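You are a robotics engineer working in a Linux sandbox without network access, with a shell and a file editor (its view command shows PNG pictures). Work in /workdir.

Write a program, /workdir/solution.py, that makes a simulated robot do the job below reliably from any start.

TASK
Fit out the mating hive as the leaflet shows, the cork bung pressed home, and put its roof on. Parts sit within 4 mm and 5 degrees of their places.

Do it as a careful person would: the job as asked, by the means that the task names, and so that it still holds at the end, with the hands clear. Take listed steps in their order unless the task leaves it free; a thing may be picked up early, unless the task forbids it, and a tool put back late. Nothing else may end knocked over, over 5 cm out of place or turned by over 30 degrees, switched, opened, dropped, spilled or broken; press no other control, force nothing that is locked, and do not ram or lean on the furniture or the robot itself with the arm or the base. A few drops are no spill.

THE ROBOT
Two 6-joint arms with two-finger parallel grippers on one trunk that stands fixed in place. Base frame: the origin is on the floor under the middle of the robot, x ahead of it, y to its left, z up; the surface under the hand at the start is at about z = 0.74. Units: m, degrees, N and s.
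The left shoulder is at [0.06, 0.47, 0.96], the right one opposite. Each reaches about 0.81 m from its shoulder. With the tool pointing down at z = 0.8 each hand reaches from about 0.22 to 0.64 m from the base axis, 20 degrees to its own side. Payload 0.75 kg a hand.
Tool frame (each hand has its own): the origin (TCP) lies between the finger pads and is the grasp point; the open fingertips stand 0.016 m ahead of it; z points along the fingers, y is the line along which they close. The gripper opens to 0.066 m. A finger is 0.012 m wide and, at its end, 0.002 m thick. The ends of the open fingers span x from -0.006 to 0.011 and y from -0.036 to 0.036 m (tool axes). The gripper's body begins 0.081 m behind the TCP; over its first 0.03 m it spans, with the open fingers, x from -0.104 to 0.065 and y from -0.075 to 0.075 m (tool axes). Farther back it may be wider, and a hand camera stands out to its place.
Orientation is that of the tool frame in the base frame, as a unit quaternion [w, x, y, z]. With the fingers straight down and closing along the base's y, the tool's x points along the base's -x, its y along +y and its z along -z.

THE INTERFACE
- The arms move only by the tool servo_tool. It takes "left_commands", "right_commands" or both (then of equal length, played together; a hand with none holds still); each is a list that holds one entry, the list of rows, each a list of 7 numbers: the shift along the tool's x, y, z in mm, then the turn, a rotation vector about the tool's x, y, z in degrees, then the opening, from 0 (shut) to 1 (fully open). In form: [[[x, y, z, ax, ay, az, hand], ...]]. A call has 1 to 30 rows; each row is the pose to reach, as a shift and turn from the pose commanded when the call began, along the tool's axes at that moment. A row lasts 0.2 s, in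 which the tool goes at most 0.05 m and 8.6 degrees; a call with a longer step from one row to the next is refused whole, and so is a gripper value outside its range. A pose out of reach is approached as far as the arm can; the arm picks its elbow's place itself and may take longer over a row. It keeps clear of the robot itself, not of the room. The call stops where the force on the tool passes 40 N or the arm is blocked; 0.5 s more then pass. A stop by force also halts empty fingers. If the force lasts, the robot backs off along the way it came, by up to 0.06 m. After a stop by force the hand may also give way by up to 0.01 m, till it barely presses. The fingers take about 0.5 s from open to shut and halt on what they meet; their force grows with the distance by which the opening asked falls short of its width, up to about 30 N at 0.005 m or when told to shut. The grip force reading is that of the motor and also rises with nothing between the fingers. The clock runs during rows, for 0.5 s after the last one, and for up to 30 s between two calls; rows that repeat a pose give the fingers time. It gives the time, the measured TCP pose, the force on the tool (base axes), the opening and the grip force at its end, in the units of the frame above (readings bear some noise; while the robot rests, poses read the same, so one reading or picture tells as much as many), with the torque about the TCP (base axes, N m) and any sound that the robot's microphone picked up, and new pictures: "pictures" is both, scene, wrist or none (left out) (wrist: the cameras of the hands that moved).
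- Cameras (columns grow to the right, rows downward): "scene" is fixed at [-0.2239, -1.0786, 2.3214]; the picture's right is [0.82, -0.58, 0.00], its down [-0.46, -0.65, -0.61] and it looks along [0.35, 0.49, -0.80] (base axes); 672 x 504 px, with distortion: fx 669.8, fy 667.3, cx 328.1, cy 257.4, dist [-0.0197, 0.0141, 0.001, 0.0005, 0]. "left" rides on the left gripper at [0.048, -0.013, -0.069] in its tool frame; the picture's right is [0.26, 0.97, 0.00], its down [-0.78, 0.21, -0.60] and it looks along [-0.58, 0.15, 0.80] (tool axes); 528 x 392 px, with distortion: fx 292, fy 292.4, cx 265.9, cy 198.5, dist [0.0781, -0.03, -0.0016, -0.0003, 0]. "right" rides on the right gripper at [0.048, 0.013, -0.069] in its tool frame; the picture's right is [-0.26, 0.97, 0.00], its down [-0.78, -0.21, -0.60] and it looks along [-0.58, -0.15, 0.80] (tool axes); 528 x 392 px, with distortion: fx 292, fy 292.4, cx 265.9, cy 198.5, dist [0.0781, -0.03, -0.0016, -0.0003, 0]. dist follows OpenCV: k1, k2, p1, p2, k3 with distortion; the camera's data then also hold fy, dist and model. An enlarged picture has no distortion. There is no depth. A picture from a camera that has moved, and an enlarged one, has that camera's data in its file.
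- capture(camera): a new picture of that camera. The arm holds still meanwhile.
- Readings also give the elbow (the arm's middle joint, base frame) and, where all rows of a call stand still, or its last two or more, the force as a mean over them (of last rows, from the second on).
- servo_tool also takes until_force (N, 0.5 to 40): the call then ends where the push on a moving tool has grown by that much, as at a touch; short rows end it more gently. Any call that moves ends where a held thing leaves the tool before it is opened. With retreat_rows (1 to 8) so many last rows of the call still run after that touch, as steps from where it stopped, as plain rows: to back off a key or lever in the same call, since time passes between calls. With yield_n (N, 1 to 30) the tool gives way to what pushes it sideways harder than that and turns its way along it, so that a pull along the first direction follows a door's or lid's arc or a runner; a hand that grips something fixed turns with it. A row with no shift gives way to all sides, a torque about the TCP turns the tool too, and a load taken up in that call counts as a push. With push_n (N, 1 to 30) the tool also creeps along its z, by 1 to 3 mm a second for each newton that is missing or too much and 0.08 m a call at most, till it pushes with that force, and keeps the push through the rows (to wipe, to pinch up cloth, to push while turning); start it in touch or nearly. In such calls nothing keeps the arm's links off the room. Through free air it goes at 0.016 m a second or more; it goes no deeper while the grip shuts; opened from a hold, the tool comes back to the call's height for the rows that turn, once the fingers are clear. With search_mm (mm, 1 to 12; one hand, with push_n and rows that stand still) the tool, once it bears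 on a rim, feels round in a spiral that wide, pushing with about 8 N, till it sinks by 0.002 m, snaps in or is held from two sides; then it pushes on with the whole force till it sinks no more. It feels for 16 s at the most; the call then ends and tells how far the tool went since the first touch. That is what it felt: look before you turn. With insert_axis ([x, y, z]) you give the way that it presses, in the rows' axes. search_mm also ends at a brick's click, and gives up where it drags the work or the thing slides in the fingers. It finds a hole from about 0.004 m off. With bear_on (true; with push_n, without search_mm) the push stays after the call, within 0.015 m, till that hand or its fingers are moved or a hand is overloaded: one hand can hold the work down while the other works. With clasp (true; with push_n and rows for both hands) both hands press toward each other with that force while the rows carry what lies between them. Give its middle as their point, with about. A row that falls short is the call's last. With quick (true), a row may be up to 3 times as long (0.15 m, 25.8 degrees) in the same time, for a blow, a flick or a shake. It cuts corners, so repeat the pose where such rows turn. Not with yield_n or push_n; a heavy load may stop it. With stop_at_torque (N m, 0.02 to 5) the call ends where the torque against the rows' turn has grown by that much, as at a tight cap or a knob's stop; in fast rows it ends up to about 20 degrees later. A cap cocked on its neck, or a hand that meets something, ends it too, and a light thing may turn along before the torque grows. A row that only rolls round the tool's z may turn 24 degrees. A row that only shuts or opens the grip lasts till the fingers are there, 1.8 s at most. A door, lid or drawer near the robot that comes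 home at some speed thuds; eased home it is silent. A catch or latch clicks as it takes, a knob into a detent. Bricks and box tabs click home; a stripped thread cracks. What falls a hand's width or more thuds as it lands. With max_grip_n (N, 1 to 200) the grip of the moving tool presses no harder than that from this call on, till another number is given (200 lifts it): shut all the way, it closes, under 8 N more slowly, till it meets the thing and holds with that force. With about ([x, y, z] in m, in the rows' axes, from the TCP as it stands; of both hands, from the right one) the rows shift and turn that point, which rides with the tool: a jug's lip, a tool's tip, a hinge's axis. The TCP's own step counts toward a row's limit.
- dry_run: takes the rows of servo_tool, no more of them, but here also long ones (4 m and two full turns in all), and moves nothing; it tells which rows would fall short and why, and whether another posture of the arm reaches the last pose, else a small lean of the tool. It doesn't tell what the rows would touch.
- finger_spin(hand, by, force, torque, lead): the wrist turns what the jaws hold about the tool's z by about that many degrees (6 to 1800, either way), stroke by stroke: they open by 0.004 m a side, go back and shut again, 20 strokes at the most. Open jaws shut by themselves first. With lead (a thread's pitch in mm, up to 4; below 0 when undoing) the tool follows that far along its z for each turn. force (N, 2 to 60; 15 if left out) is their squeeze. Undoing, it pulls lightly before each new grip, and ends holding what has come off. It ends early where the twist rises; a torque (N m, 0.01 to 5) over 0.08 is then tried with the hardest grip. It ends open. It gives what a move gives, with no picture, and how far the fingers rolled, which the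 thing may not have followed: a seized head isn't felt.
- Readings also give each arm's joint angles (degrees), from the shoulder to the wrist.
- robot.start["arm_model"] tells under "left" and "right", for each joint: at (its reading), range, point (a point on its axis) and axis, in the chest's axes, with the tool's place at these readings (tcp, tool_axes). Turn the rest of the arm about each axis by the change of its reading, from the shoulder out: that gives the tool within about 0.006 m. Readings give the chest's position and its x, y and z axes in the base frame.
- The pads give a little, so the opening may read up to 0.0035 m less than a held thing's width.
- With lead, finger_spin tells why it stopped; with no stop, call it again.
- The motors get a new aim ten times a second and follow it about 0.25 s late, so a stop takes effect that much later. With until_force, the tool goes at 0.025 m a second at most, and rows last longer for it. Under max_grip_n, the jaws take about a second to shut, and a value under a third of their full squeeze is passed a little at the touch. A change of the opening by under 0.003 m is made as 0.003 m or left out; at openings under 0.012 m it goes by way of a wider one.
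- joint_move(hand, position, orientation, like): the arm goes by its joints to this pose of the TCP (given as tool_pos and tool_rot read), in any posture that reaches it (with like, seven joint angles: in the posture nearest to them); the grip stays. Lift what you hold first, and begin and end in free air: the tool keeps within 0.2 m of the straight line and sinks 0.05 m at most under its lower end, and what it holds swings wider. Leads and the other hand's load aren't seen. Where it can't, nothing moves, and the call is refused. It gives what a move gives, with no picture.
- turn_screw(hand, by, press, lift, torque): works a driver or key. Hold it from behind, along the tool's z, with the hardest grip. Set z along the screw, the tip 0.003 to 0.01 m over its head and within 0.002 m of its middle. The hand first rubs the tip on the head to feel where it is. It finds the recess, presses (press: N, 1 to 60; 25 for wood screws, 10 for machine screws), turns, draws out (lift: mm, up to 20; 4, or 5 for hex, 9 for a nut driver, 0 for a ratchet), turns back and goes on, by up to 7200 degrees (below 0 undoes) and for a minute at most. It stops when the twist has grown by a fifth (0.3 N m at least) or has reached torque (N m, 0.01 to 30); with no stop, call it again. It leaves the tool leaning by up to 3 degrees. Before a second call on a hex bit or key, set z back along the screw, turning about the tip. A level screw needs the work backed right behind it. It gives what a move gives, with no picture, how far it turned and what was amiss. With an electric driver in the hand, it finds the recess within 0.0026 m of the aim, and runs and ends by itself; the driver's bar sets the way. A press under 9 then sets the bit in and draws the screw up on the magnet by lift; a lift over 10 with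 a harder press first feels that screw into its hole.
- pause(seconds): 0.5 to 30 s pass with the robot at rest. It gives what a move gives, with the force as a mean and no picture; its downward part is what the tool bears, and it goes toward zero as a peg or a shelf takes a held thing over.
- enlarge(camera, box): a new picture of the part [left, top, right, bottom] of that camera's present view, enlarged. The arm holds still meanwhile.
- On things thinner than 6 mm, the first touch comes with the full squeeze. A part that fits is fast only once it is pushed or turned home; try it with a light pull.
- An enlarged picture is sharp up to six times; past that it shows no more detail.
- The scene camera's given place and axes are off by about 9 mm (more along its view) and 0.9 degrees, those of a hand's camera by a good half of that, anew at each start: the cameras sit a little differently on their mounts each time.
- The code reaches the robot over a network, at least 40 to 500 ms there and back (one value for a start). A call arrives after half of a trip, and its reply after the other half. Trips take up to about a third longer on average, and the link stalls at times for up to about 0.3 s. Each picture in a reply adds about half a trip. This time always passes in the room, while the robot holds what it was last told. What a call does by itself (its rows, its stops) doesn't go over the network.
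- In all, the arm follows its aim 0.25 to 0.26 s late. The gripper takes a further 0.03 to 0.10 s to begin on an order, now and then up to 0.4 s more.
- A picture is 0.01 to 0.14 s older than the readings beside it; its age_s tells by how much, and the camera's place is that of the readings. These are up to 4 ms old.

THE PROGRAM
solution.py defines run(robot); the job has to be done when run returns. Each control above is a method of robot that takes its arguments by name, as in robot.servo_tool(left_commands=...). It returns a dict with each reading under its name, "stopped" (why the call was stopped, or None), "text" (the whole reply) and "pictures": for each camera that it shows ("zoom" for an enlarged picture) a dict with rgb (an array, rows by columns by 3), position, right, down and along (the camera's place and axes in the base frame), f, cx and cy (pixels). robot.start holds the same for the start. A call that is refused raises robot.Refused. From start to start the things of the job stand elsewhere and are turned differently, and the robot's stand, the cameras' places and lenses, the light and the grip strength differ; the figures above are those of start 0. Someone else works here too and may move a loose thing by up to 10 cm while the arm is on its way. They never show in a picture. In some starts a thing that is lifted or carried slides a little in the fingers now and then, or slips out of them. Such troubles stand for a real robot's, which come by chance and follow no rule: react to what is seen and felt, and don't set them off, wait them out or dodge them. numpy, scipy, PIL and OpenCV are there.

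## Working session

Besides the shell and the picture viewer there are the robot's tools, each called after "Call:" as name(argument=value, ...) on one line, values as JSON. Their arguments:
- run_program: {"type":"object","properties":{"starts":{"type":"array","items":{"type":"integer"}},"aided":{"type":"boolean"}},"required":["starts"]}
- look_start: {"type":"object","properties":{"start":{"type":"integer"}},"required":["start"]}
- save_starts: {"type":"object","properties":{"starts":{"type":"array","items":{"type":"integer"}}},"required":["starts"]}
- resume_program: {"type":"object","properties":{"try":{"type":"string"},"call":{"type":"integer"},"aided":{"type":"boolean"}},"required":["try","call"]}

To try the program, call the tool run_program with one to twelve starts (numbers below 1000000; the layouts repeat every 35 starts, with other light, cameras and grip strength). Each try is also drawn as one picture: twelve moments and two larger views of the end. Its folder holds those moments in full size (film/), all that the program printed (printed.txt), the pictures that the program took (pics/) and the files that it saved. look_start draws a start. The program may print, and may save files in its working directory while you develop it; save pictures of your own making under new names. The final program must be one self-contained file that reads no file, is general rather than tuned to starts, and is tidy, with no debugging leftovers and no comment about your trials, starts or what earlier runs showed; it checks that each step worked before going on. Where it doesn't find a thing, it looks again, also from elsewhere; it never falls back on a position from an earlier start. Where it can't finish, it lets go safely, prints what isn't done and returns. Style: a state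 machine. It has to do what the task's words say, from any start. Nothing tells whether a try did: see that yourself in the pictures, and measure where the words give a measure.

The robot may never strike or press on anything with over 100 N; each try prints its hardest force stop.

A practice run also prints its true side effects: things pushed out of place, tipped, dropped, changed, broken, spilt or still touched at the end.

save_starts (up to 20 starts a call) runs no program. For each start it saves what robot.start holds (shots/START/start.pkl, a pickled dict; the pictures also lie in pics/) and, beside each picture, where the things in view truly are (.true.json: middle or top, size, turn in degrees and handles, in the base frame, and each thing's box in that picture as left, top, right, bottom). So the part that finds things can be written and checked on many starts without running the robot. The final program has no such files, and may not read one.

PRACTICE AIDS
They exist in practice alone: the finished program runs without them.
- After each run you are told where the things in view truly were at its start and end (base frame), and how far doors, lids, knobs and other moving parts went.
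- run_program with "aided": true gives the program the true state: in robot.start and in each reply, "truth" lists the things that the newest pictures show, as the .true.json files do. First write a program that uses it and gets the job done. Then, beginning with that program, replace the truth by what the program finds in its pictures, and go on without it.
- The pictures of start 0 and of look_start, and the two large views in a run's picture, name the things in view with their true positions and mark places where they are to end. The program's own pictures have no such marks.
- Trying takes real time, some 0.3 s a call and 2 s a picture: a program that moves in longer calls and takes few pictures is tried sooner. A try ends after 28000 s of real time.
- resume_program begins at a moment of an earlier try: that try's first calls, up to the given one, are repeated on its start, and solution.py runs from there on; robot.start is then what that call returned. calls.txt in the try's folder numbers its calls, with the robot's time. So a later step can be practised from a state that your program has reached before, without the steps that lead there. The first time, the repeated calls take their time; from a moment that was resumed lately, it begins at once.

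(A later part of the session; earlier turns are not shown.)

```bash
cd /workdir; for d in runs/027_*; do echo "--- $d"; grep -E "recover|start_over|STOPPED|gate .* False|TEXT" $d/log.txt | grep -v "snap" | cut -c1-170; done
```

```text
--- runs/027_start351
--- runs/027_start353
 379  876.4   gate 18.5 False height 19.1 at [ 0.5  1.6 15.8  2.9 -0.4  0.1] (2.8s)
 466 1030.0 == recover slide Lost(slide)
 609 1322.4   gate 6.0 False height 5.7 at [ 1.6  0.1  2.7  0.1 -1.6 -0.3] (6.0s)
--- runs/027_start355
 307  655.0   gate 18.5 False height 19.2 at [-0.1 -1.  14.8 -3.8 -0.2 -0.2] (4.0s)
 504 1046.5   gate 30.5 False height 31.2 at [ 0.3  1.7 31.1  0.8 -0.2  0.4] (3.3s)
 642 1279.6   gate 6.0 False height 6.3 at [-0.5  1.   3.7  0.  -1.5  0.2] (5.7s)
 653 1292.9   gate 6.0 False height 7.8 at [-1.4 -0.3  4.3 -2.2  0.6  0.5] (4.0s)
 667 1309.5   gate 6.0 False height 6.3 at [ 2.5  1.1  3.6  0.  -1.5  0.1] (3.9s)
 720 1403.6   gate 6.0 False height 3.2 at [-0.2  1.1  2.8  1.1 -0.7 -0.1] (3.9s)
 749 1446.1   gate 6.0 False height 3.0 at [-0.  -0.2  2.9  0.7 -0.1 -0.1] (6.1s)
 777 1487.0   gate 6.0 False height 2.7 at [ 1.4 -0.5  2.5  0.3 -0.5 -0.1] (6.0s)
 806 1529.0   gate 6.0 False height 5.9 at [-1.5  0.8  3.9  3.7  6.9 -0.7] (6.3s)
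 818 1545.8 STOPPED servo_tool stopped in row 4 (right hand): the force on the tool passed its limit at 42 N (the readings are from after the stop); the commanded pose is
 818 1545.8 == recover cork Stopped('stopped in row 4 (right hand): the force on the tool passed its limit at 42 N (the readings are from after the stop); the commanded p
--- runs/027_start357
  67  192.8   gate 47.5 False height 46.0 at [ 0.5  0.  45.5  0.4  0.1  0.5] (5.0s)
 406  808.5   gate 18.5 False height 19.4 at [-0.6  0.7 14.6  4.3 -0.2  0. ] (5.1s)
 573 1099.3   gate 6.0 False height 5.0 at [ 1.7  0.   2.2 -0.2 -1.4  0.3] (4.1s)
 584 1112.3   gate 6.0 False height 5.6 at [ 0.4 -1.4  3.6 -1.4  0.2  0.2] (4.2s)
--- runs/027_start358
 202  487.0 == recover float Lost(float)
 505 1128.0   gate 18.5 False height 19.0 at [ 0.3  3.4 17.2  1.6 -0.1 -0.3] (3.2s)
 633 1402.7   gate 6.0 False height 6.3 at [-0.1  1.3  5.2  0.6 -0.2  0.1] (3.7s)
 682 1517.0   gate 6.0 False height 3.3 at [ 1.3 -1.9  2.5 -1.1 -3.   0. ] (4.5s)
 723 1590.4   gate 6.0 False height 4.7 at [ 0.8  0.8  3.9 -3.1 -0.9 -1.5] (9.3s)
 724 1595.2 STOPPED servo_tool stopped in row 3 (right hand): the force on the tool passed its limit at 40 N (the readings are from after the stop); the commanded pose is
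 724 1595.2 == recover cork Stopped('stopped in row 3 (right hand): the force on the tool passed its limit at 40 N (the readings are from after the stop); the commanded p
--- runs/027_start360
 518 1059.7   gate 18.5 False height 18.9 at [-1.7  1.8 15.9  2.7 -0.3  0.4] (3.6s)
--- runs/027_start362
--- runs/027_start364
  47  162.8 == recover feeder Lost(feeder)
  92  264.0   gate 47.5 False height 11.7 at [-2.9  0.5 11.  -0.3  0.8 -0. ] (5.7s)
 107  281.7   gate 47.5 False height 46.8 at [-1.5 -3.1 43.1 -3.9  0.1  0.5] (5.5s)
 116  292.7   gate 47.5 False height 45.3 at [-0.9  3.2 44.7  0.4  0.4 -0.8] (3.7s)
 198  491.7 STOPPED servo_tool stopped in row 6 (right hand): the held thing left the tool; the commanded pose is now the measured one
 198  491.7 TEXT stopped in row 6 (right hand): the held thing left the tool; the commanded pose is now the measured one
 198  491.7 == recover feeder Stopped('stopped in row 6 (right hand): the held thing left the tool; the commanded pose is now the measured one')
 709 1416.0   gate 6.0 False height 6.6 at [ 1.9 -1.2  3.6 -0.1 -1.6 -0.2] (5.9s)
 719 1428.6   gate 6.0 False height 6.2 at [ 2.4 -0.6  3.3  0.  -1.6 -0.1] (4.4s)
 729 1441.8   gate 6.0 False height 6.6 at [ 0.1  0.5  3.7  2.5 -0.   0.3] (4.0s)
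 740 1456.1   gate 6.0 False height 6.1 at [-2.5 -0.9  3.9 -0.2  1.1 -0.4] (3.6s)
--- runs/027_start366
 545 1128.0   gate 30.5 False height 30.3 at [ 0.6 -2.  30.  -0.5 -0.2 -0.2] (3.1s)
 554 1137.5   gate 30.5 False height 30.3 at [ 0.1  0.9 30.3  0.  -0.1 -0.2] (2.8s)
 718 1401.4 == recover cork Lost(cork)
--- runs/027_start367
 295  755.5 STOPPED servo_tool stopped in row 3 (left hand): the held thing left the tool; the commanded pose is now the measured one
 295  755.5 TEXT stopped in row 3 (left hand): the held thing left the tool; the commanded pose is now the measured one
 295  755.5 == recover excluder Stopped('stopped in row 3 (left hand): the held thing left the tool; the commanded pose is now the measured one')
--- runs/027_start369
  48  179.5 == recover cork Lost(cork)
 301  641.3   gate 18.5 False height 18.6 at [-0.2 -1.3 14.1 -4.  -0.2 -0.2] (4.8s)
 347  719.8   gate 107.5 False height 82.3 at [ 0.6 -0.8 82.1 -0.2 -0.3 -0. ] (3.4s)
 474  928.7   gate 30.5 False height 30.5 at [-0.2  1.6 30.5  0.5  0.1 -0.1] (2.7s)
 611 1172.0 TEXT right hand out of reach, approached as far as the arm can: row 1 (row 1: the arm can't take that pose from this posture; short by 0.0 m and 3.0 degrees)
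--- runs/027_start378
 363  933.1   gate 107.5 False height 105.4 at [  0.3   0.4 105.2   0.1  -0.1  -0. ] (3.5s)
 377  956.5   gate 107.5 False height 107.3 at [  0.7  -0.2 106.9   0.3  -0.4   0.2] (3.6s)
 392  985.7   gate 107.5 False height 79.5 at [ 1.4  1.4 79.2  0.2 -0.2 -0.1] (3.8s)
 716 1724.8   gate 30.5 False height 30.2 at [ 0.3 -1.6 29.8 -0.9  0.1  0.1] (3.3s)
```

```bash
cd /workdir; awk '$1>=660 && $1<=900' runs/027_start355/log.txt | grep -vE "settle|swing" | cut -c1-190
```

```text
 664 1308.4   lower -1.0 height 5.2 at [ 2.1  1.4  3.7  0.8 -0.3  0.5] 
 666 1309.5   pic 175 left box True 0.78/4 0.80/3 len 845 moved [-0.1 -0.2  0.2 -0.  -0.  -0. ] 
 666 1309.5   pic 175 left crown board True 0.71/8 0.72/1 len 859 moved [ 0.3 -0.4  0.1 -0.9 -1.1 -0.3] 
 667 1309.5   pic 176 right box None len 87 moved [0. 0. 0. 0. 0. 0.] 
 667 1309.5   pic 176 right crown board True 0.70/2 0.70/0 len 510 moved [-0.  0. -0. -0. -0. -0.] 
 667 1309.5   gate 6.0 False height 6.3 at [ 2.5  1.1  3.6  0.  -1.5  0.1] (3.9s)
 671 1315.4   pic 177 left box True 0.69/1 0.69/0 len 965 moved [-0.1 -0.1 -0.1  0.   0.  -0. ] 
 671 1315.4   pic 177 left crown board True 0.74/4 0.74/0 len 1126 moved [-0.1  0.2 -0.1 -0.   0.2 -0. ] 
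 672 1315.4   pic 178 right box None len 0 moved [0. 0. 0. 0. 0. 0.] 
 672 1315.4   pic 178 right crown board True 0.66/2 0.65/0 len 510 moved [-0. -0. -0. -0.  0. -0.] 
 676 1322.7   lower -1.0 height 1.2 at [-1.   0.4  0.7  0.3 -0.1  0.3] 
 678 1323.8   pic 179 left box True 0.77/0 0.78/0 len 1180 moved [-0.  0. -0. -0. -0. -0.] 
 678 1323.8   pic 179 left crown board True 0.75/1 0.75/0 len 966 moved [ 0.  -0.  -0.3 -0.3  0.4  0. ] 
 679 1323.8   pic 180 right box True 0.70/1 0.63/1 len 319 moved [-0.1  0.3  0.2 -0.   0.   0. ] 
 679 1323.8   pic 180 right crown board True 0.74/2 0.74/0 len 510 moved [-0. -0. -0. -0. -0. -0.] 
 679 1323.8   gate 6.0 True height 0.7 at [-1.   0.3  0.3 -0.1  0.2  0.3] (4.5s)
 679 1323.8 == release crown board 
 680 1327.8     jaws right 20 -> 19.1 force 0.1 
 683 1332.4     jaws right 66 -> 66.0 force 0.0 
 685 1333.5   pic 181 right box True 0.76/3 0.74/0 len 583 moved [-0.6  0.1 -0.   0.   0.1 -0. ] 
 685 1333.5   pic 181 right crown board True 0.77/0 0.77/0 len 527 moved [-0.8 -0.5  0.4 -0.5 -0.2  0. ] 
 686 1333.5   pic 182 left box True 0.65/1 0.68/1 len 1240 moved [ 0.   0.1  0.1 -0.  -0.   0. ] 
 686 1333.5   pic 182 left crown board True 0.75/7 0.76/0 len 1104 moved [ 0.1  0.7 -0.3  0.1  0.1  0.3] 
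 686 1333.5 RELEASED crown board off [-0.7  0.2  0.1 -0.4 -0.1  0.3]  (2.4s)
 686 1333.5 PLAN cork 5.0 R12>crown board 
 686 1333.5 STAGE None 
 686 1333.5 PLAN cork 5.0 R12>crown board 
 686 1333.5 == reach cork 
 690 1350.9   pic 183 right cork True 0.64/6 0.64/0 len 235 moved [-0.3  1.3 -0.3  0.1  0.   0.1] 
 690 1350.9 == grasp cork 
 693 1354.2   pic 184 right cork True 0.55/1 0.55/0 len 235 moved [-0.   0.3 -0.  -0.  -0.   0. ] 
 699 1363.0     jaws right 0 -> 28.4 force 33.0 
 703 1367.5   pic 185 right cork True 0.66/6 0.66/1 len 197 moved [ 0.6 -0.5  2.6 -0.1 -0.1  0. ] 
 703 1367.5   in hand [-0.1 -0.1 -2.6 -0.  -0.1 -0. ] 
 703 1367.5 == carry cork 
 706 1382.0 == insert cork 
 709 1384.5   pic 186 left box True 0.74/0 0.76/3 len 395 moved [ 0.1 -0.1  0.1 -0.  -0.   0. ] 
 709 1384.5   pic 186 left crown board True 0.70/3 0.70/0 len 482 moved [-0.2 -0.3  0.2  0.1 -0.1 -0.1] 
 709 1384.5   pic 186 left cork True 0.55/2 0.55/0 len 114 moved [ 0.8 -0.5  1.5 -0.1  0.1  0. ] 
 710 1384.5   pic 187 right box True 0.81/7 0.81/0 len 363 moved [-0.9 -0.6 -0.2  0.   0.  -0.1] 
 710 1384.5   pic 187 right crown board True 0.81/8 0.81/0 len 224 moved [ 0.5  0.2  0.2  0.1 -0.1 -0.1] 
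 710 1384.5   pic 187 right cork True 0.60/0 0.61/0 len 199 moved [-0. -0.  0.  0.  0.  0.] 
 714 1391.7   lower -1.0 height 4.4 at [-1.   1.   4.2  0.4 -0.1 -0.1] 
 715 1395.3   push 12 at [-0.9  1.   2.8  0.4 -0.2 -0.2] force [-1.0, -1.6, 16.6] 
 716 1398.9   push 18 at [-0.7  1.3  2.7  0.6 -0.4 -0.2] force [1.6, -3.3, 21.6] 
 717 1402.5   push 30 at [-0.4  1.7  2.5  1.1 -0.9 -0.2] force [-1.0, -6.9, 34.3] 
 719 1403.6   pic 188 left box True 0.76/6 0.83/0 len 375 moved [-0.3 -0.1 -0.3 -0.   0.1 -0. ] 
 719 1403.6   pic 188 left crown board True 0.67/10 0.70/0 len 440 moved [-0.5  0.  -0.3  0.   0.  -0.1] 
 719 1403.6   pic 188 left cork True 0.63/0 0.63/0 len 114 moved [ 0.1 -0.1  0.2 -0.   0.1  0. ] 
 720 1403.6   pic 189 right box True 0.85/9 0.87/1 len 343 moved [-0.8  0.3 -0.2  0.   0.1 -0.1] 
 720 1403.6   pic 189 right crown board True 0.80/2 0.81/0 len 217 moved [-0.1  0.1  0.  -0.1 -0.   0.1] 
 720 1403.6   pic 189 right cork True 0.62/0 0.62/0 len 199 moved [-0.  -0.   0.   0.   0.1  0. ] 
 720 1403.6   gate 6.0 False height 3.2 at [-0.2  1.1  2.8  1.1 -0.7 -0.1] (3.9s)
 724 1409.8   pic 190 left box True 0.80/2 0.78/2 len 371 moved [ 0.   0.1 -0.1  0.   0.  -0. ] 
 724 1409.8   pic 190 left crown board True 0.69/2 0.70/0 len 454 moved [-0.1 -0.  -0.   0.  -0.  -0.1] 
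 724 1409.8   pic 190 left cork True 0.63/3 0.62/0 len 114 moved [-0.  -0.1  0.5  0.   0.   0. ] 
 725 1409.8   pic 191 right box True 0.83/1 0.78/6 len 343 moved [-0.3  0.1  0.   0.   0.  -0. ] 
 725 1409.8   pic 191 right crown board True 0.78/2 0.82/0 len 212 moved [ 0.1  0.  -0.  -0.  -0.   0. ] 
 725 1409.8   pic 191 right cork True 0.61/0 0.62/0 len 201 moved [-0.  0.  0.  0.  0.  0.] 
 735 1423.3   pic 192 left box True 0.77/3 0.77/1 len 347 moved [ 0.2  0.1  0.1 -0.  -0.   0. ] 
 735 1423.3   pic 192 left crown board True 0.70/1 0.69/0 len 454 moved [-0.  -0.   0.1  0.  -0.   0. ] 
 735 1423.3   pic 192 left cork True 0.58/0 0.57/0 len 116 moved [ 0.1 -0.   0.  -0.  -0.   0. ] 
 736 1423.3   pic 193 right box True 0.81/4 0.82/1 len 347 moved [-0.4  0.1  0.1  0.   0.  -0.1] 
 736 1423.3   pic 193 right crown board True 0.81/3 0.81/0 len 209 moved [ 0.2  0.  -0.1  0.  -0.  -0. ] 
 736 1423.3   pic 193 right cork True 0.59/0 0.60/0 len 199 moved [-0.  0.  0.  0.  0. -0.] 
 743 1434.2   lower -1.0 height 3.3 at [-1.1 -0.9  3.3  0.1  0.2 -0.2] 
 744 1437.8   push 12 at [-0.9 -0.9  3.3  0.1  0.2 -0.1] force [-5.5, -3.1, 14.3] 
 745 1441.4   push 18 at [-0.6 -0.6  3.1  0.2  0.2 -0.1] force [-2.2, -2.7, 20.5] 
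 746 1445.0   push 30 at [ 0.1 -0.2  3.   0.6 -0.2 -0.2] force [-2.4, -4.3, 36.0] 
 748 1446.1   pic 194 left box True 0.78/1 0.71/1 len 363 moved [-0.  0.  0. -0.  0.  0.] 
 748 1446.1   pic 194 left crown board True 0.66/1 0.68/0 len 459 moved [-0.1  0.  -0.1  0.  -0.  -0. ] 
 748 1446.1   pic 194 left cork True 0.59/0 0.58/0 len 116 moved [-0.1  0.   0.  -0.1  0.   0. ] 
 749 1446.1   pic 195 right box True 0.83/2 0.83/0 len 343 moved [-0.2  0.1 -0.2  0.   0.   0. ] 
 749 1446.1   pic 195 right crown board True 0.81/7 0.83/0 len 207 moved [ 0.   0.2  0.2  0.1 -0.  -0.1] 
 749 1446.1   pic 195 right cork True 0.61/0 0.62/0 len 199 moved [-0. -0.  0.  0.  0.  0.] 
 749 1446.1   gate 6.0 False height 3.0 at [-0.  -0.2  2.9  0.7 -0.1 -0.1] (6.1s)
 753 1452.2   pic 196 left box True 0.77/1 0.68/1 len 371 moved [ 0.   0.1 -0.1  0.   0.   0. ] 
 753 1452.2   pic 196 left crown board True 0.66/1 0.68/0 len 467 moved [-0.1  0.  -0.   0.   0.  -0. ] 
 753 1452.2   pic 196 left cork True 0.60/0 0.60/0 len 118 moved [-0.1  0.1 -0.1  0.   0.   0. ] 
 754 1452.2   pic 197 right box True 0.83/3 0.83/0 len 343 moved [-0.4  0.   0.  -0.   0.  -0. ] 
 754 1452.2   pic 197 right crown board True 0.82/7 0.82/0 len 202 moved [ 0.1  0.2  0.1  0.1 -0.  -0. ] 
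 754 1452.2   pic 197 right cork True 0.61/0 0.61/0 len 199 moved [-0.  0.  0.  0.  0.  0.] 
 763 1464.2   pic 198 left box True 0.74/2 0.66/1 len 347 moved [ 0.1 -0.1  0.1 -0.  -0.   0. ] 
 763 1464.2   pic 198 left crown board True 0.65/2 0.69/0 len 470 moved [ 0.1  0.1  0.1  0.  -0.   0. ] 
 763 1464.2   pic 198 left cork True 0.58/1 0.58/0 len 118 moved [ 0.2 -0.1  0.1 -0.   0.   0. ] 
 764 1464.2   pic 199 right box True 0.83/0 0.83/0 len 347 moved [-0.1  0.1  0.   0.   0.  -0. ] 
 764 1464.2   pic 199 right crown board True 0.78/9 0.78/0 len 217 moved [ 0.3  0.2 -0.   0.  -0.  -0. ] 
 764 1464.2   pic 199 right cork True 0.60/0 0.61/0 len 201 moved [-0.  0.  0.  0.  0. -0.] 
 771 1475.1   lower -1.0 height 3.0 at [ 1.1 -0.4  2.9  0.  -0.2 -0.1] 
 772 1478.7   push 12 at [ 0.9 -0.4  3.   0.  -0.2 -0.1] force [-1.4, -1.7, 14.1] 
 773 1482.3   push 18 at [ 1.  -0.3  3.   0.  -0.2 -0.1] force [1.8, -1.1, 23.2] 
 774 1485.9   push 30 at [ 1.3  0.1  2.8  0.4 -0.4 -0.2] force [1.5, -3.1, 33.6] 
 776 1487.0   pic 200 left box True 0.62/1 0.71/0 len 379 moved [-0.  0.  0.  0.  0. -0.] 
 776 1487.0   pic 200 left crown board True 0.61/10 0.67/0 len 471 moved [ 0.1  0.2 -0.1  0.   0.   0. ] 
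 776 1487.0   pic 200 left cork True 0.61/0 0.61/0 len 116 moved [ 0.3 -0.1 -0.1 -0.1 -0.1  0. ] 
 777 1487.0   pic 201 right box True 0.82/5 0.82/0 len 343 moved [-0.5  0.5  0.1  0.   0.  -0. ] 
 777 1487.0   pic 201 right crown board True 0.83/9 0.83/0 len 202 moved [ 0.2  0.3  0.   0.   0.  -0. ] 
 777 1487.0   pic 201 right cork True 0.61/3 0.62/0 len 199 moved [-0.1  0.   0.   0.   0.   0. ] 
 777 1487.0   gate 6.0 False height 2.7 at [ 1.4 -0.5  2.5  0.3 -0.5 -0.1] (6.0s)
 781 1493.2   pic 202 left box True 0.76/18 0.75/1 len 363 moved [-0.2 -0.4  0.1 -0.1  0.  -0.1] 
 781 1493.2   pic 202 left crown board True 0.52/3 0.68/0 len 483 moved [-1.5 -1.8  0.3  0.1  0.  -0.5] 
 781 1493.2   pic 202 left cork True 0.60/1 0.60/0 len 120 moved [ 0.1 -0.1  0.2 -0.  -0.   0. ] 
 782 1493.2   pic 203 right box True 0.83/18 0.83/0 len 279 moved [-0.1 -1.  -0.  -0.1  0.  -0. ] 
 782 1493.2   pic 203 right crown board True 0.79/2 0.81/0 len 212 moved [ 0.7 -0.3 -0.3  0.  -0.1  0. ] 
 782 1493.2   pic 203 right cork True 0.61/1 0.61/0 len 201 moved [-0.  0.  0.  0.  0.  0.] 
 792 1506.3   pic 204 left box True 0.66/1 0.78/2 len 295 moved [-1.5 -3.3  0.2  0.1 -0.2 -0.9] 
 792 1506.3   pic 204 left crown board True 0.69/8 0.70/0 len 472 moved [ 1.   0.8  0.1 -0.1  0.2 -0. ] 
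 792 1506.3   pic 204 left cork True 0.61/1 0.62/0 len 112 moved [-0.1 -0.   0.2 -0.1 -0.1  0. ] 
 793 1506.3   pic 205 right box True 0.83/2 0.78/0 len 291 moved [ 0.7 -0.3 -0.2 -0.  -0.  -0. ] 
 793 1506.3   pic 205 right crown board True 0.80/4 0.81/0 len 217 moved [-0.2  0.3  0.1  0.1 -0.   0.1] 
 793 1506.3   pic 205 right cork True 0.61/1 0.61/0 len 201 moved [-0.  0.  0.  0.  0.  0.] 
 800 1517.1   lower -1.0 height 3.0 at [-0.9 -0.1  2.8  0.4  0.4 -0.6] 
 801 1520.7   push 12 at [-0.9 -0.1  2.8  0.4  0.4 -0.6] force [-3.9, -2.6, 14.5] 
 802 1524.3   push 18 at [-0.7 -0.   2.7  0.4  0.5 -0.7] force [3.1, -1.7, 23.5] 
 803 1527.9   push 30 at [-0.1  0.6  2.8  0.8  0.1 -0.8] force [5.0, -2.0, 33.8] 
 805 1529.0   pic 206 left box True 0.74/1 0.66/1 len 299 moved [-0.   0.1 -0.1  0.   0.  -0. ] 
 805 1529.0   pic 206 left crown board True 0.67/6 0.69/0 len 461 moved [ 0.   0.2 -0.1  0.  -0.   0.1] 
 805 1529.0   pic 206 left cork True 0.38/1 0.61/1 len 108 moved [-0.9  0.5  1.   2.8  6.5  0.1] 
 806 1529.0   pic 207 right box True 0.82/0 0.79/1 len 295 moved [ 0.1  0.1  0.  -0.  -0.  -0. ] 
 806 1529.0   pic 207 right crown board True 0.80/3 0.83/0 len 209 moved [-0.1  0.2  0.1  0.   0.   0.1] 
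 806 1529.0   pic 207 right cork True 0.60/2 0.60/0 len 209 moved [-0.1 -0.  -0.  -0.   0.3  0. ] 
 806 1529.0   gate 6.0 False height 5.9 at [-1.5  0.8  3.9  3.7  6.9 -0.7] (6.3s)
 810 1535.1   pic 208 left box True 0.80/9 0.78/1 len 327 moved [-0.  -0.3  0.1 -0.   0.  -0.1] 
 810 1535.1   pic 208 left crown board True 0.69/3 0.69/0 len 461 moved [-0.1 -0.1  0.   0.  -0.   0. ] 
 810 1535.1   pic 208 left cork True 0.61/0 0.61/0 len 107 moved [ 0.1 -0.1  0.2 -0.1  0.1  0.1] 
 811 1535.1   pic 209 right box True 0.82/8 0.81/0 len 299 moved [-0.4 -0.9  0.1 -0.1  0.  -0.1] 
 811 1535.1   pic 209 right crown board True 0.82/2 0.82/0 len 214 moved [-0.2 -0.1  0.1  0.  -0.  -0. ] 
 811 1535.1   pic 209 right cork True 0.58/1 0.58/0 len 209 moved [-0.  -0.  -0.  -0.   0.1  0.1] 
 818 1545.8 STOPPED servo_tool stopped in row 4 (right hand): the force on the tool passed its limit at 42 N (the readings are from after the stop); the commanded pose is now the measured on
 818 1545.8 == recover cork Stopped('stopped in row 4 (right hand): the force on the tool passed its limit at 42 N (the readings are from after the stop); the commanded pose is n
 819 1548.2 PLAN cork 6.0 R5>(430,-380) R0>crown board 
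 819 1548.2 == carry cork 
 820 1553.7 == insert cork 
 822 1554.8   pic 210 right cork True 0.63/0 0.63/0 len 209 moved [-0.2  0.1  0.1  0.   0.1  0. ] 
 826 1561.0   lower -1.5 height 0.5 at [ 3.4 -1.3  0.3  0.2 -0.7 -0. ] 
 826 1561.0 == release cork 
 827 1562.3     jaws right 35 -> 35.2 force 0.1 
 830 1566.9     jaws right 66 -> 66.0 force 0.0 
 832 1568.0   pic 211 right cork True 0.57/2 0.57/1 len 239 moved [ 4.1 -0.6  0.1  0.  -0.  -0. ] 
 832 1568.0 RELEASED cork off [ 2.5 -0.6  0.   0.   0.  -0.1]  
 832 1568.0 PLAN cork 0.0 R0>crown board 
 832 1568.0 == reach cork 
 835 1572.6   pic 212 right cork True 0.60/1 0.60/0 len 243 moved [ 0.3  0.1  0.1 -0.  -0.   0.1] 
 835 1572.6 == grasp cork 
 838 1575.7   pic 213 right cork True 0.55/1 0.54/0 len 239 moved [ 0.2 -0.1  0.2  0.   0.   0. ] 
 844 1584.1     jaws right 0 -> 28.6 force 33.0 
 848 1588.6   pic 214 right cork True 0.63/0 0.63/0 len 205 moved [-0.7 -0.  -0.1  0.  -0.1  0. ] 
 848 1588.6   in hand [ 0.7 -0.   0.1 -0.  -0.1 -0. ] 
 848 1588.6 == carry cork 
 850 1600.0 == insert cork 
 853 1602.5   pic 215 left box True 0.78/2 0.81/1 len 295 moved [-0.6 -0.3 -0.6 -0.   0.1 -0. ] 
 853 1602.5   pic 215 left crown board True 0.56/3 0.71/0 len 306 moved [-2.6  0.8  0.8 -0.5 -0.  -1.4] 
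 853 1602.5   pic 215 left cork True 0.54/1 0.54/0 len 148 moved [-1.2  0.3  0.6  0.2 -0.2  0. ] 
 854 1602.5   pic 216 right box True 0.83/21 0.83/1 len 297 moved [-1.8 -2.1  0.3 -0.2  0.1 -0.1] 
 854 1602.5   pic 216 right crown board True 0.84/7 0.84/0 len 187 moved [ 1.5  0.5 -0.6  0.1 -0.2  0. ] 
 854 1602.5   pic 216 right cork True 0.53/0 0.53/0 len 205 moved [-0.  -0.  -0.  -0.   0.1  0. ] 
 862 1613.1   pic 217 left box True 0.79/1 0.79/1 len 283 moved [-0.2 -0.  -0.1 -0.   0.   0. ] 
 862 1613.1   pic 217 left crown board True 0.70/0 0.71/0 len 298 moved [ 0.   0.   0.1  0.   0.  -0. ] 
 862 1613.1   pic 217 left cork True 0.55/1 0.55/0 len 144 moved [-0.3  0.1  0.3  0.   0.1 -0.1] 
 863 1613.1   pic 218 right box True 0.87/1 0.87/0 len 256 moved [-0.2 -0.1 -0.  -0.   0.  -0.1] 
 863 1613.1   pic 218 right crown board None len 156 moved [0. 0. 0. 0. 0. 0.] 
 863 1613.1   pic 218 right cork True 0.57/0 0.57/0 len 207 moved [ 0.  0. -0. -0.  0. -0.] 
 865 1617.9   lower -1.0 height 3.0 at [-0.1  0.1  2.9  0.2  0.3 -0.1] 
 866 1621.5 TEXT heard: snap
 866 1621.5   push 12 at [-0.4  0.3 -0.5  0.4  0.3 -0. ] force [-0.9, 0.1, 14.0] 
 867 1625.1   push 18 at [-0.6  0.6 -2.   0.6  0.6  0. ] force [0.3, -0.8, 20.9] 
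 869 1626.2   pic 219 left box True 0.79/1 0.74/1 len 255 moved [ 0.   0.1 -0.   0.  -0.  -0. ] 
 869 1626.2   pic 219 left crown board True 0.69/3 0.64/2 len 253 moved [-0.2 -0.  -0.   0.1  0.   0. ] 
 869 1626.2   pic 219 left cork True 0.55/2 0.56/0 len 107 moved [ 0.4  0.1  1.6  0.1 -0.3  0. ] 
 870 1626.2   pic 220 right box True 0.83/1 0.85/0 len 243 moved [-0.1  0.1 -0.2  0.  -0.  -0. ] 
 870 1626.2   pic 220 right crown board None len 143 moved [0. 0. 0. 0. 0. 0.] 
 870 1626.2   pic 220 right cork True 0.57/1 0.56/0 len 203 moved [ 0.1 -0.   0.  -0.1 -0.1 -0. ] 
 870 1626.2   gate 6.0 True height -0.1 at [-0.1  0.8 -0.3  0.7  0.2  0. ] (5.7s)
 870 1626.2 == release cork 
 871 1629.3     jaws right 35 -> 36.3 force 2.5 
 874 1634.3     jaws right 66 -> 66.0 force 0.0 
 876 1635.4   pic 221 right box True 0.88/5 0.84/0 len 371 moved [-0.6  0.1  0.1  0.1  0.1 -0.1] 
 876 1635.4   pic 221 right crown board True 0.92/6 0.92/0 len 195 moved [ 0.4 -0.3 -0.1 -0.1  0.   0.3] 
 876 1635.4   pic 221 right cork True 0.58/0 0.58/0 len 239 moved [ 0.1 -0.2  0.3  0.6 -0.1  0. ] 
 877 1635.4   pic 222 left box True 0.83/2 0.82/1 len 383 moved [ 0.2  0.1 -0.1  0.  -0.  -0.1] 
 877 1635.4   pic 222 left crown board True 0.70/3 0.72/1 len 296 moved [-0.2  0.  -0.1 -0.   0.   0. ] 
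 877 1635.4   pic 222 left cork True 0.63/1 0.63/0 len 221 moved [-0.4 -0.4 -0.3  0.1  0.3  0.5] 
 877 1635.4 RELEASED cork off [-0.2 -0.7 -0.   0.7  0.2  0.5]  (2.1s)
 877 1635.4 PLAN cage 0.0 R0>crown board 
 877 1635.4 STAGE None 
 877 1635.4 PLAN cage 0.0 R0>crown board 
 877 1635.4 == reach cage 
 880 1647.3   pic 223 right cage True 0.67/2 0.67/1 len 244 moved [ 0.6 -0.3  0.4 -0.  -0.1 -0.5] 
 880 1647.3 == grasp cage 
 883 1650.5   pic 224 right cage True 0.70/1 0.69/1 len 255 moved [-0.1 -0.2  0.2 -0.1 -0.1  1. ] 
 887 1656.4     jaws right 0 -> 20.5 force 33.2 
 891 1660.9   pic 225 right cage True 0.73/3 0.73/0 len 224 moved [ 0.5 -0.7  1.1 -0.6 -0.5 -0. ] 
 891 1660.9   in hand [-0.  -0.1 -1.1  0.6 -0.5 -0. ] 
 891 1660.9 == carry cage 
 894 1679.9 == insert cage 
 898 1683.9   pic 226 left box True 0.73/5 0.73/1 len 1066 moved [-0.6 -1.2 -0.3  0.   0.  -0.3] 
 898 1683.9   pic 226 left crown board True 0.74/14 0.74/0 len 735 moved [-0.1 -0.8  0.   0.2  0.2  0.4] 
 898 1683.9   pic 226 left cage True 0.65/1 0.66/0 len 225 moved [-2.  -0.1  1.3 -0.1  1.2 -0. ] 
 899 1683.9   pic 227 right box True 0.81/10 0.81/4 len 379 moved [-1.5 -0.9 -0.8 -0.1  0.1 -0. ] 
 899 1683.9   pic 227 right crown board True 0.84/5 0.83/2 len 199 moved [-0.1 -0.4 -0.2 -0.   0.   0.1] 
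 899 1683.9   pic 227 right cage True 0.65/2 0.65/0 len 230 moved [-0.   0.  -0.1 -0.  -0.2 -0. ] 
```

```bash
cd /workdir; awk '$1>=640 && $1<=800' runs/027_start358/log.txt | grep -vE "settle|swing" | cut -c1-190
```

```text
 642 1419.7   lower -1.0 height 2.6 at [ 0.1 -1.1  1.8  0.1 -0.4  0.1] 
 644 1421.2   pic 177 right box True 0.67/5 0.67/1 len 1399 moved [ 0.2  0.1 -0.   0.  -0.  -0. ] 
 644 1421.2   pic 177 right crown board True 0.70/1 0.72/0 len 727 moved [ 0.5 -0.2 -0.8 -0.1 -0.1 -0. ] 
 645 1421.2   pic 178 left box True 0.81/3 0.81/2 len 224 moved [ 0.1 -0.4  0.6 -0.1 -0.   0. ] 
 645 1421.2   pic 178 left crown board True 0.74/5 0.74/0 len 435 moved [-0.2  0.1 -0.   0.   0.   0. ] 
 645 1421.2   gate 6.0 True height 0.9 at [ 0.1 -1.2  0.3 -0.1 -0.3  0. ] (3.7s)
 645 1421.2 == release crown board 
 646 1425.8     jaws left 47 -> 47.1 force 0.1 
 649 1431.4     jaws left 66 -> 66.0 force 0.0 
 651 1432.8   pic 179 left box True 0.79/5 0.81/7 len 698 moved [-1.3  0.2 -0.2  0.1  0.2 -0. ] 
 651 1432.8   pic 179 left crown board True 0.79/0 0.79/0 len 672 moved [-0.2  0.  -0.2  0.1 -0.1  0. ] 
 652 1432.8   pic 180 right box True 0.70/1 0.71/1 len 1795 moved [-0.  -0.1 -0.1 -0.  -0.   0. ] 
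 652 1432.8   pic 180 right crown board True 0.74/1 0.74/0 len 932 moved [-0.  -0.1 -0.1 -0.1  0.   0.1] 
 652 1432.8 RELEASED crown board off [-0.2 -0.1 -0.3  0.  -0.1  0.1]  (2.4s)
 652 1432.8 PLAN cork 0.0 R0>crown board 
 652 1432.8 STAGE None 
 652 1432.8 PLAN cork 0.0 R0>crown board 
 652 1432.8 == reach cork 
 656 1454.8   pic 181 right cork True 0.58/9 0.58/0 len 243 moved [-0.  -2.2 -0.3 -0.1  0.   0.2] 
 656 1454.8 == grasp cork 
 659 1459.2   pic 182 right cork True 0.52/1 0.52/0 len 239 moved [-0.   0.1  0.2 -0.   0.   0. ] 
 661 1463.8     jaws right 0 -> 28.2 force 32.9 
 665 1469.3   pic 183 right cork True 0.59/1 0.59/0 len 205 moved [ 0.1  0.   0.7  0.1  0.3 -0. ] 
 665 1469.3   in hand [ 0.2 -0.  -0.7  0.  -0.3  0. ] 
 665 1469.3 == carry cork 
 668 1490.3 == insert cork 
 672 1495.3   pic 184 left box True 0.74/2 0.75/0 len 642 moved [-1.  -0.1 -0.2 -0.   0.1  0. ] 
 672 1495.3   pic 184 left crown board True 0.69/11 0.69/0 len 536 moved [ 0.9  0.4  0.2 -0.   0.  -0.2] 
 672 1495.3   pic 184 left cork True 0.48/0 0.48/0 len 117 moved [-0.7  0.2  0.3 -0.  -0.3  0. ] 
 673 1495.3   pic 185 right box True 0.78/9 0.75/1 len 271 moved [-1.  -1.5  0.1 -0.1  0.1  0. ] 
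 673 1495.3   pic 185 right crown board None len 135 moved [0. 0. 0. 0. 0. 0.] 
 673 1495.3   pic 185 right cork True 0.49/0 0.50/0 len 201 moved [ 0.  0.  0.  0. -0. -0.] 
 676 1503.8   lower -1.0 height 2.0 at [-1.2  0.   1.9 -0.3 -0.  -0.2] 
 677 1507.7   push 12 at [-0.6 -0.5 -1.4 -0.5 -0.1 -0.2] force [4.6, 3.0, 15.1] 
 678 1511.7   push 18 at [-0.4 -0.9 -1.5 -0.9 -0.4 -0. ] force [6.2, 4.2, 22.7] 
 679 1515.6   push 30 at [ 0.1 -2.1 -1.4 -1.7 -0.8 -0.1] force [2.9, 1.9, 34.9] 
 681 1517.0   pic 186 left box True 0.70/4 0.75/1 len 534 moved [-0.3 -0.  -0.1 -0.  -0.   0.1] 
 681 1517.0   pic 186 left crown board True 0.66/9 0.65/1 len 461 moved [-0.4 -0.3  0.1  0.1 -0.   0. ] 
 681 1517.0   pic 186 left cork True 0.35/0 0.42/1 len 66 moved [ 0.6 -0.2  0.1 -0.1 -0.4  0. ] 
 682 1517.0   pic 187 right box True 0.78/2 0.76/0 len 247 moved [-0.3  0.4  0.   0.  -0.   0. ] 
 682 1517.0   pic 187 right crown board None len 120 moved [0. 0. 0. 0. 0. 0.] 
 682 1517.0   pic 187 right cork True 0.33/1 0.51/1 len 213 moved [ 1.  -0.1  3.7  0.6 -1.8  0. ] 
 682 1517.0   gate 6.0 False height 3.3 at [ 1.3 -1.9  2.5 -1.1 -3.   0. ] (4.5s)
 686 1525.5   pic 188 left box True 0.72/1 0.72/1 len 550 moved [-0.1  0.1  0.1  0.   0.   0. ] 
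 686 1525.5   pic 188 left crown board True 0.65/2 0.65/0 len 511 moved [-0.   0.1  0.   0.1  0.   0. ] 
 686 1525.5   pic 188 left cork True 0.49/4 0.42/0 len 100 moved [-1.1  0.4 -2.  -0.1  0.2  0. ] 
 687 1525.5   pic 189 right box True 0.79/1 0.80/1 len 243 moved [-0.3  0.2  0.1  0.   0.   0. ] 
 687 1525.5   pic 189 right crown board None len 123 moved [0. 0. 0. 0. 0. 0.] 
 687 1525.5   pic 189 right cork True 0.51/1 0.53/0 len 209 moved [-0.  -0.1  0.  -0.1  0.1 -0. ] 
 697 1543.8   pic 190 left box True 0.53/5 0.54/2 len 538 moved [ 0.1  0.  -0.   0.1  0.  -0. ] 
 697 1543.8   pic 190 left crown board True 0.40/3 0.63/1 len 512 moved [ 1.2 -3.2  2.5  1.3  0.3 -0.3] 
 697 1543.8   pic 190 left cork True 0.46/0 0.47/0 len 106 moved [ 0.1 -0.  -0.2 -0.  -0.1 -0. ] 
 698 1543.8   pic 191 right box None len 176 moved [0. 0. 0. 0. 0. 0.] 
 698 1543.8   pic 191 right crown board None len 125 moved [0. 0. 0. 0. 0. 0.] 
 698 1543.8   pic 191 right cork True 0.49/0 0.51/0 len 209 moved [ 0.  -0.   0.  -0.  -0.  -0.1] 
 705 1556.7   pic 192 left box True 0.68/1 0.79/0 len 195 moved [ 0.   0.   0.1 -0.   0.  -0. ] 
 705 1556.7   pic 192 left crown board True 0.25/4 0.65/3 len 576 moved [ 0.9  0.7  3.6 -0.7 -3.2 -0.4] 
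 705 1556.7   pic 192 left cork True 0.45/0 0.46/0 len 108 moved [ 0.1 -0.  -0.1 -0.   0.   0. ] 
 706 1556.7   pic 193 right box None len 44 moved [0. 0. 0. 0. 0. 0.] 
 706 1556.7   pic 193 right crown board None len 123 moved [0. 0. 0. 0. 0. 0.] 
 706 1556.7   pic 193 right cork True 0.48/0 0.50/0 len 209 moved [ 0. -0.  0. -0.  0. -0.] 
 714 1570.5   pic 194 left box None len 168 moved [0. 0. 0. 0. 0. 0.] 
 714 1570.5   pic 194 left crown board True 0.24/2 0.59/4 len 539 moved [ 0.4 -0.8 -5.3  0.   2.9 -0.5] 
 714 1570.5   pic 194 left cork True 0.41/0 0.42/0 len 110 moved [-0.1  0.  -0.2 -0.  -0.  -0. ] 
 715 1570.5   pic 195 right box True 0.57/2 0.74/1 len 277 moved [-0.7 -2.6 -0.3  0.1 -0.  -1.2] 
 715 1570.5   pic 195 right crown board None len 140 moved [0. 0. 0. 0. 0. 0.] 
 715 1570.5   pic 195 right cork True 0.50/0 0.51/0 len 207 moved [ 0. -0.  0. -0. -0. -0.] 
 717 1577.2   lower -1.0 height 3.4 at [-0.4  0.7  3.4 -0.1 -0.2 -0.1] 
 718 1581.1   push 12 at [-1.8 -3.1  0.3 -1.   0.  -0.1] force [3.3, 2.2, 15.1] 
 719 1585.1   push 18 at [-1.7 -3.4  0.2 -1.5 -0.3 -0.1] force [9.4, 6.6, 22.9] 
 720 1589.0   push 30 at [-0.9 -4.7  0.2 -2.3 -0.9  0.1] force [5.8, 5.9, 35.9] 
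 722 1590.4   pic 196 left box True 0.70/1 0.71/0 len 415 moved [-0.  -0.2 -0.  -0.2 -0.   0.1] 
 722 1590.4   pic 196 left crown board True 0.49/1 0.66/1 len 483 moved [ 0.   4.  -1.2 -0.8 -0.1  1.4] 
 722 1590.4   pic 196 left cork True 0.46/0 0.37/0 len 95 moved [-0.3  0.1  0.  -0.  -0.  -0. ] 
 723 1590.4   pic 197 right box True 0.73/1 0.76/1 len 227 moved [-0.4 -0.3 -0.  -0.   0.   0. ] 
 723 1590.4   pic 197 right crown board None len 123 moved [0. 0. 0. 0. 0. 0.] 
 723 1590.4   pic 197 right cork True 0.41/1 0.50/0 len 213 moved [ 0.6 -0.   2.6  0.4 -0.2 -0.1] 
 723 1590.4   gate 6.0 False height 4.7 at [ 0.8  0.8  3.9 -3.1 -0.9 -1.5] (9.3s)
 724 1595.2 STOPPED servo_tool stopped in row 3 (right hand): the force on the tool passed its limit at 40 N (the readings are from after the stop); the commanded pose is now the measured on
 724 1595.2 == recover cork Stopped('stopped in row 3 (right hand): the force on the tool passed its limit at 40 N (the readings are from after the stop); the commanded pose is n
 725 1598.0 PLAN cork 6.0 R2>(290,-40) R0>crown board 
 725 1598.0 == carry cork 
 728 1618.8 == insert cork 
 730 1620.2   pic 198 right cork True 0.56/0 0.56/0 len 217 moved [ 0.1 -0.1  0.4 -0.  -0.  -0.1] 
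 732 1624.9   lower -1.5 height 0.6 at [-0.1 -0.4  0.5 -0.   0.1  0.1] 
 732 1624.9 == release cork 
 733 1627.3     jaws right 35 -> 35.3 force 0.2 
 736 1632.9     jaws right 66 -> 66.0 force 0.0 
 738 1634.3   pic 199 right cork True 0.50/0 0.50/0 len 243 moved [-0.4 -1.2  0.1 -0.   0.   0.1] 
 738 1634.3 RELEASED cork off [-0.2 -0.8  0.  -0.   0.   0.1]  
 738 1634.3 PLAN cork 0.0 R0>crown board 
 738 1634.3 == reach cork 
 742 1647.7   pic 200 right cork True 0.51/1 0.52/0 len 239 moved [-0.7 -0.   0.1 -0.   0.  -0.1] 
 742 1647.7 == grasp cork 
 745 1652.1   pic 201 right cork True 0.48/1 0.48/0 len 239 moved [-0.2  0.1 -0.  -0.  -0.  -0.1] 
 748 1658.5     jaws right 0 -> 28.2 force 32.3 
 752 1664.0   pic 202 right cork True 0.55/0 0.55/0 len 199 moved [-0.  -0.3  0.5  0.  -0.  -0. ] 
 752 1664.0   in hand [-0.2 -0.  -0.5 -0.   0.   0. ] 
 752 1664.0 == carry cork 
 755 1683.7 == insert cork 
 759 1688.4   pic 203 left box True 0.74/1 0.76/1 len 455 moved [ 0.7  0.5  0.5  0.1 -0.1  0. ] 
 759 1688.4   pic 203 left crown board True 0.65/5 0.65/0 len 421 moved [ 0.1 -0.8 -0.2 -0.1  0.  -0.3] 
 759 1688.4   pic 203 left cork True 0.49/1 0.50/0 len 123 moved [-0.   0.6 -0.9  0.5 -0.   0. ] 
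 760 1688.4   pic 204 right box True 0.80/6 0.80/0 len 200 moved [ 1.4  0.2 -0.   0.  -0.1 -0.1] 
 760 1688.4   pic 204 right crown board True 0.68/4 0.68/0 len 233 moved [-0.3  0.   0.7 -0.  -0.  -0.1] 
 760 1688.4   pic 204 right cork True 0.46/1 0.46/0 len 203 moved [ 0.  -0.   0.   0.1 -0.  -0. ] 
 763 1696.1   lower -1.0 height 3.3 at [-0.7  0.   3.2 -0.   0.2  0.1] 
 764 1700.1 TEXT heard: snap
 764 1700.1   push 12 at [-1.   0.3  0.1  0.1  0.4  0. ] force [5.6, 7.2, 19.4] 
 765 1704.0   push 18 at [-1.8  1.2 -0.4  0.5  0.8  0.1] force [5.3, 5.7, 22.7] 
 767 1705.5   pic 205 left box True 0.76/2 0.75/2 len 423 moved [-0.1  0.3 -0.1 -0.   0.   0. ] 
 767 1705.5   pic 205 left crown board True 0.54/3 0.67/0 len 421 moved [-2.6  0.2  0.2  0.1 -0.8 -0.1] 
 767 1705.5   pic 205 left cork False 0.33/0 0.33/0 len 70 moved [0. 0. 0. 0. 0. 0.] 
 768 1705.5   pic 206 right box None len 140 moved [0. 0. 0. 0. 0. 0.] 
 768 1705.5   pic 206 right crown board True 0.69/5 0.66/2 len 198 moved [ 1.1  0.1 -1.1 -0.   0.   0.1] 
 768 1705.5   pic 206 right cork True 0.48/0 0.48/0 len 195 moved [-0.  -0.2  0.4  0.  -0.   0. ] 
 768 1705.5   gate 6.0 True height 0.2 at [-0.3  0.7 -0.2  0.4  1.5  0.1] (3.3s)
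 768 1705.5 == release cork 
 769 1710.8     jaws right 35 -> 35.3 force 0.1 
 772 1716.8     jaws right 66 -> 66.0 force 0.0 
 774 1718.2   pic 207 right box True 0.81/3 0.81/0 len 419 moved [ 0.8  0.1 -0.2 -0.  -0.1  0. ] 
 774 1718.2   pic 207 right crown board True 0.73/4 0.69/2 len 350 moved [ 0.3 -0.3 -0.1 -0.1  0.1  0. ] 
 774 1718.2   pic 207 right cork True 0.38/0 0.38/0 len 239 moved [ 0.3 -0.3  0.3  0.1  0.5  0.1] 
 775 1718.2   pic 208 left box True 0.76/1 0.77/1 len 379 moved [ 0.   0.1  0.   0.  -0.   0. ] 
 775 1718.2   pic 208 left crown board True 0.69/4 0.64/0 len 424 moved [ 0.2 -0.   0.2  0.  -0.  -0.1] 
 775 1718.2   pic 208 left cork True 0.56/1 0.56/0 len 181 moved [-0.2  0.3 -0.3  0.1  0.3  0.1] 
 775 1718.2 RELEASED cork off [0.1 0.  0.  0.2 0.8 0.2]  (2.1s)
 775 1718.2 PLAN cage 2.3 R24>crown board 
 775 1718.2 STAGE None 
 775 1718.2 PLAN cage 2.3 R24>crown board 
 775 1718.2 == reach cage 
 779 1733.2   pic 209 right cage True 0.08/0 0.70/3 len 124 moved [ 2.7  8.   0.3 -0.   0.  -0. ] 
 779 1733.2 == grasp cage 
 782 1737.6   pic 210 right cage True 0.68/1 0.68/0 len 174 moved [-0.1 -0.4  0.3 -0.   0.  -0.4] 
 785 1743.8     jaws right 0 -> 20.5 force 32.9 
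 789 1749.3   pic 211 right cage True 0.74/3 0.74/0 len 146 moved [-0.2 -0.1  1.7 -0.  -0.   0. ] 
 789 1749.3   in hand [ 0.9 -0.  -1.5  0.  -0.   0. ] 
 789 1749.3 == carry cage 
 792 1763.7 == insert cage 
 795 1766.9   pic 212 left box True 0.73/5 0.72/2 len 1022 moved [ 0.6 -0.5  0.4  0.   0.   0.1] 
 795 1766.9   pic 212 left crown board True 0.71/2 0.71/0 len 725 moved [ 0.1 -0.1  0.1  0.   0.1 -0.1] 
 795 1766.9   pic 212 left cage True 0.65/1 0.70/1 len 219 moved [ 1.5  0.2 -0.9  0.3 -0.7 -0. ] 
 796 1766.9   pic 213 right box True 0.78/2 0.80/1 len 518 moved [ 0.1 -0.2 -0.5 -0.  -0.   0.1] 
 796 1766.9   pic 213 right crown board True 0.81/27 0.81/1 len 277 moved [-0.   0.4  1.2  0.   0.1  0.1] 
 796 1766.9   pic 213 right cage True 0.68/1 0.68/0 len 146 moved [-0.  -0.1  0.1 -0.1 -0.  -0. ] 
```

```bash
cd /workdir; for d in runs/01[89]_* runs/02[5-7]_*; do [ -f $d/log.txt ] || continue; echo -n "${d#runs/}: "; grep -E "heard: snap|  push " $d/log.txt | sed -E 's/.*heard: snap.*/SNAP/; s/.*push ([0-9]+) at \[ *([-0-9.]+) +([-0-9.]+) +([-0-9.]+).*force \[.*, ([-0-9.]+)\].*/\1:\4(\5)/' | tr '\n' ' ' | cut -c1-200; echo; done; cat dev/drops2.py
```

```text
018_start140: SNAP 12:0.6(18.2) 

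018_start142: SNAP 12:-0.(19.2) 

018_start143: SNAP 12:-0.3(15.8) 

018_start144: SNAP 12:-0.3(15.6) 

018_start147: SNAP 12:-0.2(16.5) 

018_start148: SNAP 12:0.6(17.0) 

018_start152: SNAP 12:0.1(14.9) 

018_start153: SNAP 12:-1.(14.2) 

018_start155: SNAP 12:-0.2(14.9) 

018_start156: SNAP 12:-1.6(13.8) 

018_start157: 
018_start159: SNAP 12:-0.1(16.9) 

019_start157: SNAP 12:-0.7(17.0) 20:-2.3(23.4) 30:-2.4(34.7) 

019_start176: SNAP 12:-0.6(17.9) 18:-0.8(21.9) 

019_start178: SNAP 12:-1.3(16.3) 18:-1.5(21.7) 

019_start179: SNAP 12:0.(16.1) 18:-0.3(21.3) 

019_start180: SNAP 12:0.(16.4) 18:-1.7(20.9) 

019_start181: SNAP 12:-0.2(17.8) 18:-0.5(21.1) 

019_start184: SNAP 12:0.(15.1) 18:-0.2(22.5) 

019_start185: SNAP 12:0.8(16.2) 18:0.9(21.6) 

019_start186: SNAP 12:-0.5(16.4) 20:-1.3(21.3) 30:-1.7(34.5) 

019_start189: SNAP 12:0.1(16.7) 18:-2.3(22.1) 

019_start192: SNAP 12:-1.(16.5) 18:-1.7(22.3) 

019_start193: SNAP 12:0.(15.9) 18:-1.(21.0) 

025_start125: SNAP 12:-0.3(17.1) 18:-3.8(23.1) 

025_start32: SNAP 12:-1.2(20.1) 18:-2.2(20.3) 

025_start33: SNAP 12:0.2(16.2) 18:-0.4(20.3) 

025_start34: SNAP 12:-0.8(14.8) 18:-0.9(20.7) 

025_start59: SNAP 12:-0.1(18.3) 18:-0.5(22.5) 

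025_start90: SNAP 12:0.(16.6) 18:-2.6(21.6) 

026_start245: SNAP 12:-0.1(17.1) 18:-0.6(21.8) 

026_start249: SNAP 12:-1.7(14.2) 18:-2.2(22.9) 

026_start250: 
026_start269: SNAP 12:0.5(16.0) 18:-0.1(22.0) 

027_start351: SNAP 12:0.2(16.8) 18:0.1(20.1) 

027_start353: SNAP 12:0.1(14.6) 18:-1.4(21.3) 

027_start355: 12:2.8(16.6) 18:2.7(21.6) 30:2.5(34.3) 12:3.3(14.3) 18:3.1(20.5) 30:3.(36.0) 12:3.(14.1) 18:3.(23.2) 30:2.8(33.6) 12:2.8(14.5) 18:2.7(23.5) 30:2.8(33.8) SNAP 12:-0.5(14.0) 18:-2.(20.9) 

027_start357: SNAP 12:0.3(14.4) 18:-1.7(19.7) 

027_start358: 12:-1.4(15.1) 18:-1.5(22.7) 30:-1.4(34.9) 12:0.3(15.1) 18:0.2(22.9) 30:0.2(35.9) SNAP 12:0.1(19.4) 18:-0.4(22.7) 

027_start360: SNAP 12:-0.(14.5) 18:-0.2(20.9) 

027_start362: SNAP 12:0.1(16.8) 18:0.3(21.2) 

027_start364: SNAP 12:-0.8(16.9) 18:-1.(20.9) 

027_start366: SNAP 12:-0.6(15.3) 18:-2.5(21.0) 

027_start367: SNAP 12:-0.5(16.1) 18:-0.8(22.2) 

027_start369: 12:4.(15.1) SNAP 18:-1.6(21.1) 

027_start378: SNAP 12:-0.1(15.6) 18:-0.4(21.5) 

# dev: let things topple onto the open bench, to practise the recovery
_carry, _give_up, _choose = Job.carry, Job.give_up, Job.choose
def carry(self):
    thing, (arm, grip, site) = self.thing, self.legs[0]
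    done = DEV.setdefault('dropped', set())
    if thing in done or thing.name not in ('frame', 'excluder', 'cork') or thing is not self.cell.task()[0]: return _carry(self)
    done.add(thing); cell = self.cell; rng = np.random.default_rng(len(done)); best = None
    bodies = cell.room + cell.bodies(thing)
    for k in range(1500):
        rest = turn('y', 62 if thing.name == 'cork' else 35) @ turn('z', rng.uniform(0, 360) if thing.name == 'cork' else 0)
        x, y, h = rng.uniform(340, 560), rng.uniform(-650, 450), rng.uniform(0, 360)
        T = shift(z=8) @ on_bench(thing.shape, rest, x, y, h)
        room = clearance(np.array([[x, y, BENCH + 10]]), 0.0, bodies[2:], 110.0)
        if room < 60: continue
        tool = T @ inv(thing.local); q = arm.solve(tool)
        if strain(q) < DEAR and cell.gaps(arm, q, bodies[1:]) > 14 and cell.gaps(arm, q, bodies[:1]) > 3:
            cost = strain(q) - room / 5
            if best is None or cost < best[0]: best = cost, tool, room
    if best is None: return _carry(self)
    cell.travel(arm, best[1]); arm.set_jaws(OPEN); arm.glide(shift(z=40) @ best[1]); arm.set_jaws(0)
    log('DROP', thing.name, 'from', best[1][:3, 3], best[2]); self.troubles = self.setbacks = 0
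    raise Stopped('forced drop')
Job.carry = carry
def choose(self):
    cell = self.cell
    while len(cell.fitted) < len(STEPS) and len(cell.fitted) not in (3, 4, 8, 9):
        thing = cell.task()[0]; cell.fitted.append(thing); DEV.setdefault('skipped', []).append(thing)
        if thing.name == 'feeder': cell.fitted += [t for t in cell.parts if t.name == 'float']
    return _choose(self)
Job.choose = choose
def give_up(self, reason):
    log('GAVE UP', reason)
    thing = self.cell.task()[0]
    if self.thing and self.thing.holder or thing not in DEV.get('dropped', ()): return _give_up(self, reason)
    log('SKIP', thing.name); self.cell.fitted.append(thing); DEV.setdefault('gone', []).append(thing); self.attempts = self.setbacks = self.troubles = 0
    return self.choose
Job.give_up = give_up
_missing = Finder.missing
Finder.missing = lambda self: [t for t in _missing(self) if t not in DEV.get('gone', ())]
Finder.ROUNDS = Finder.ROUNDS[:4]
Stager.better_place = lambda self, urgent: None
```

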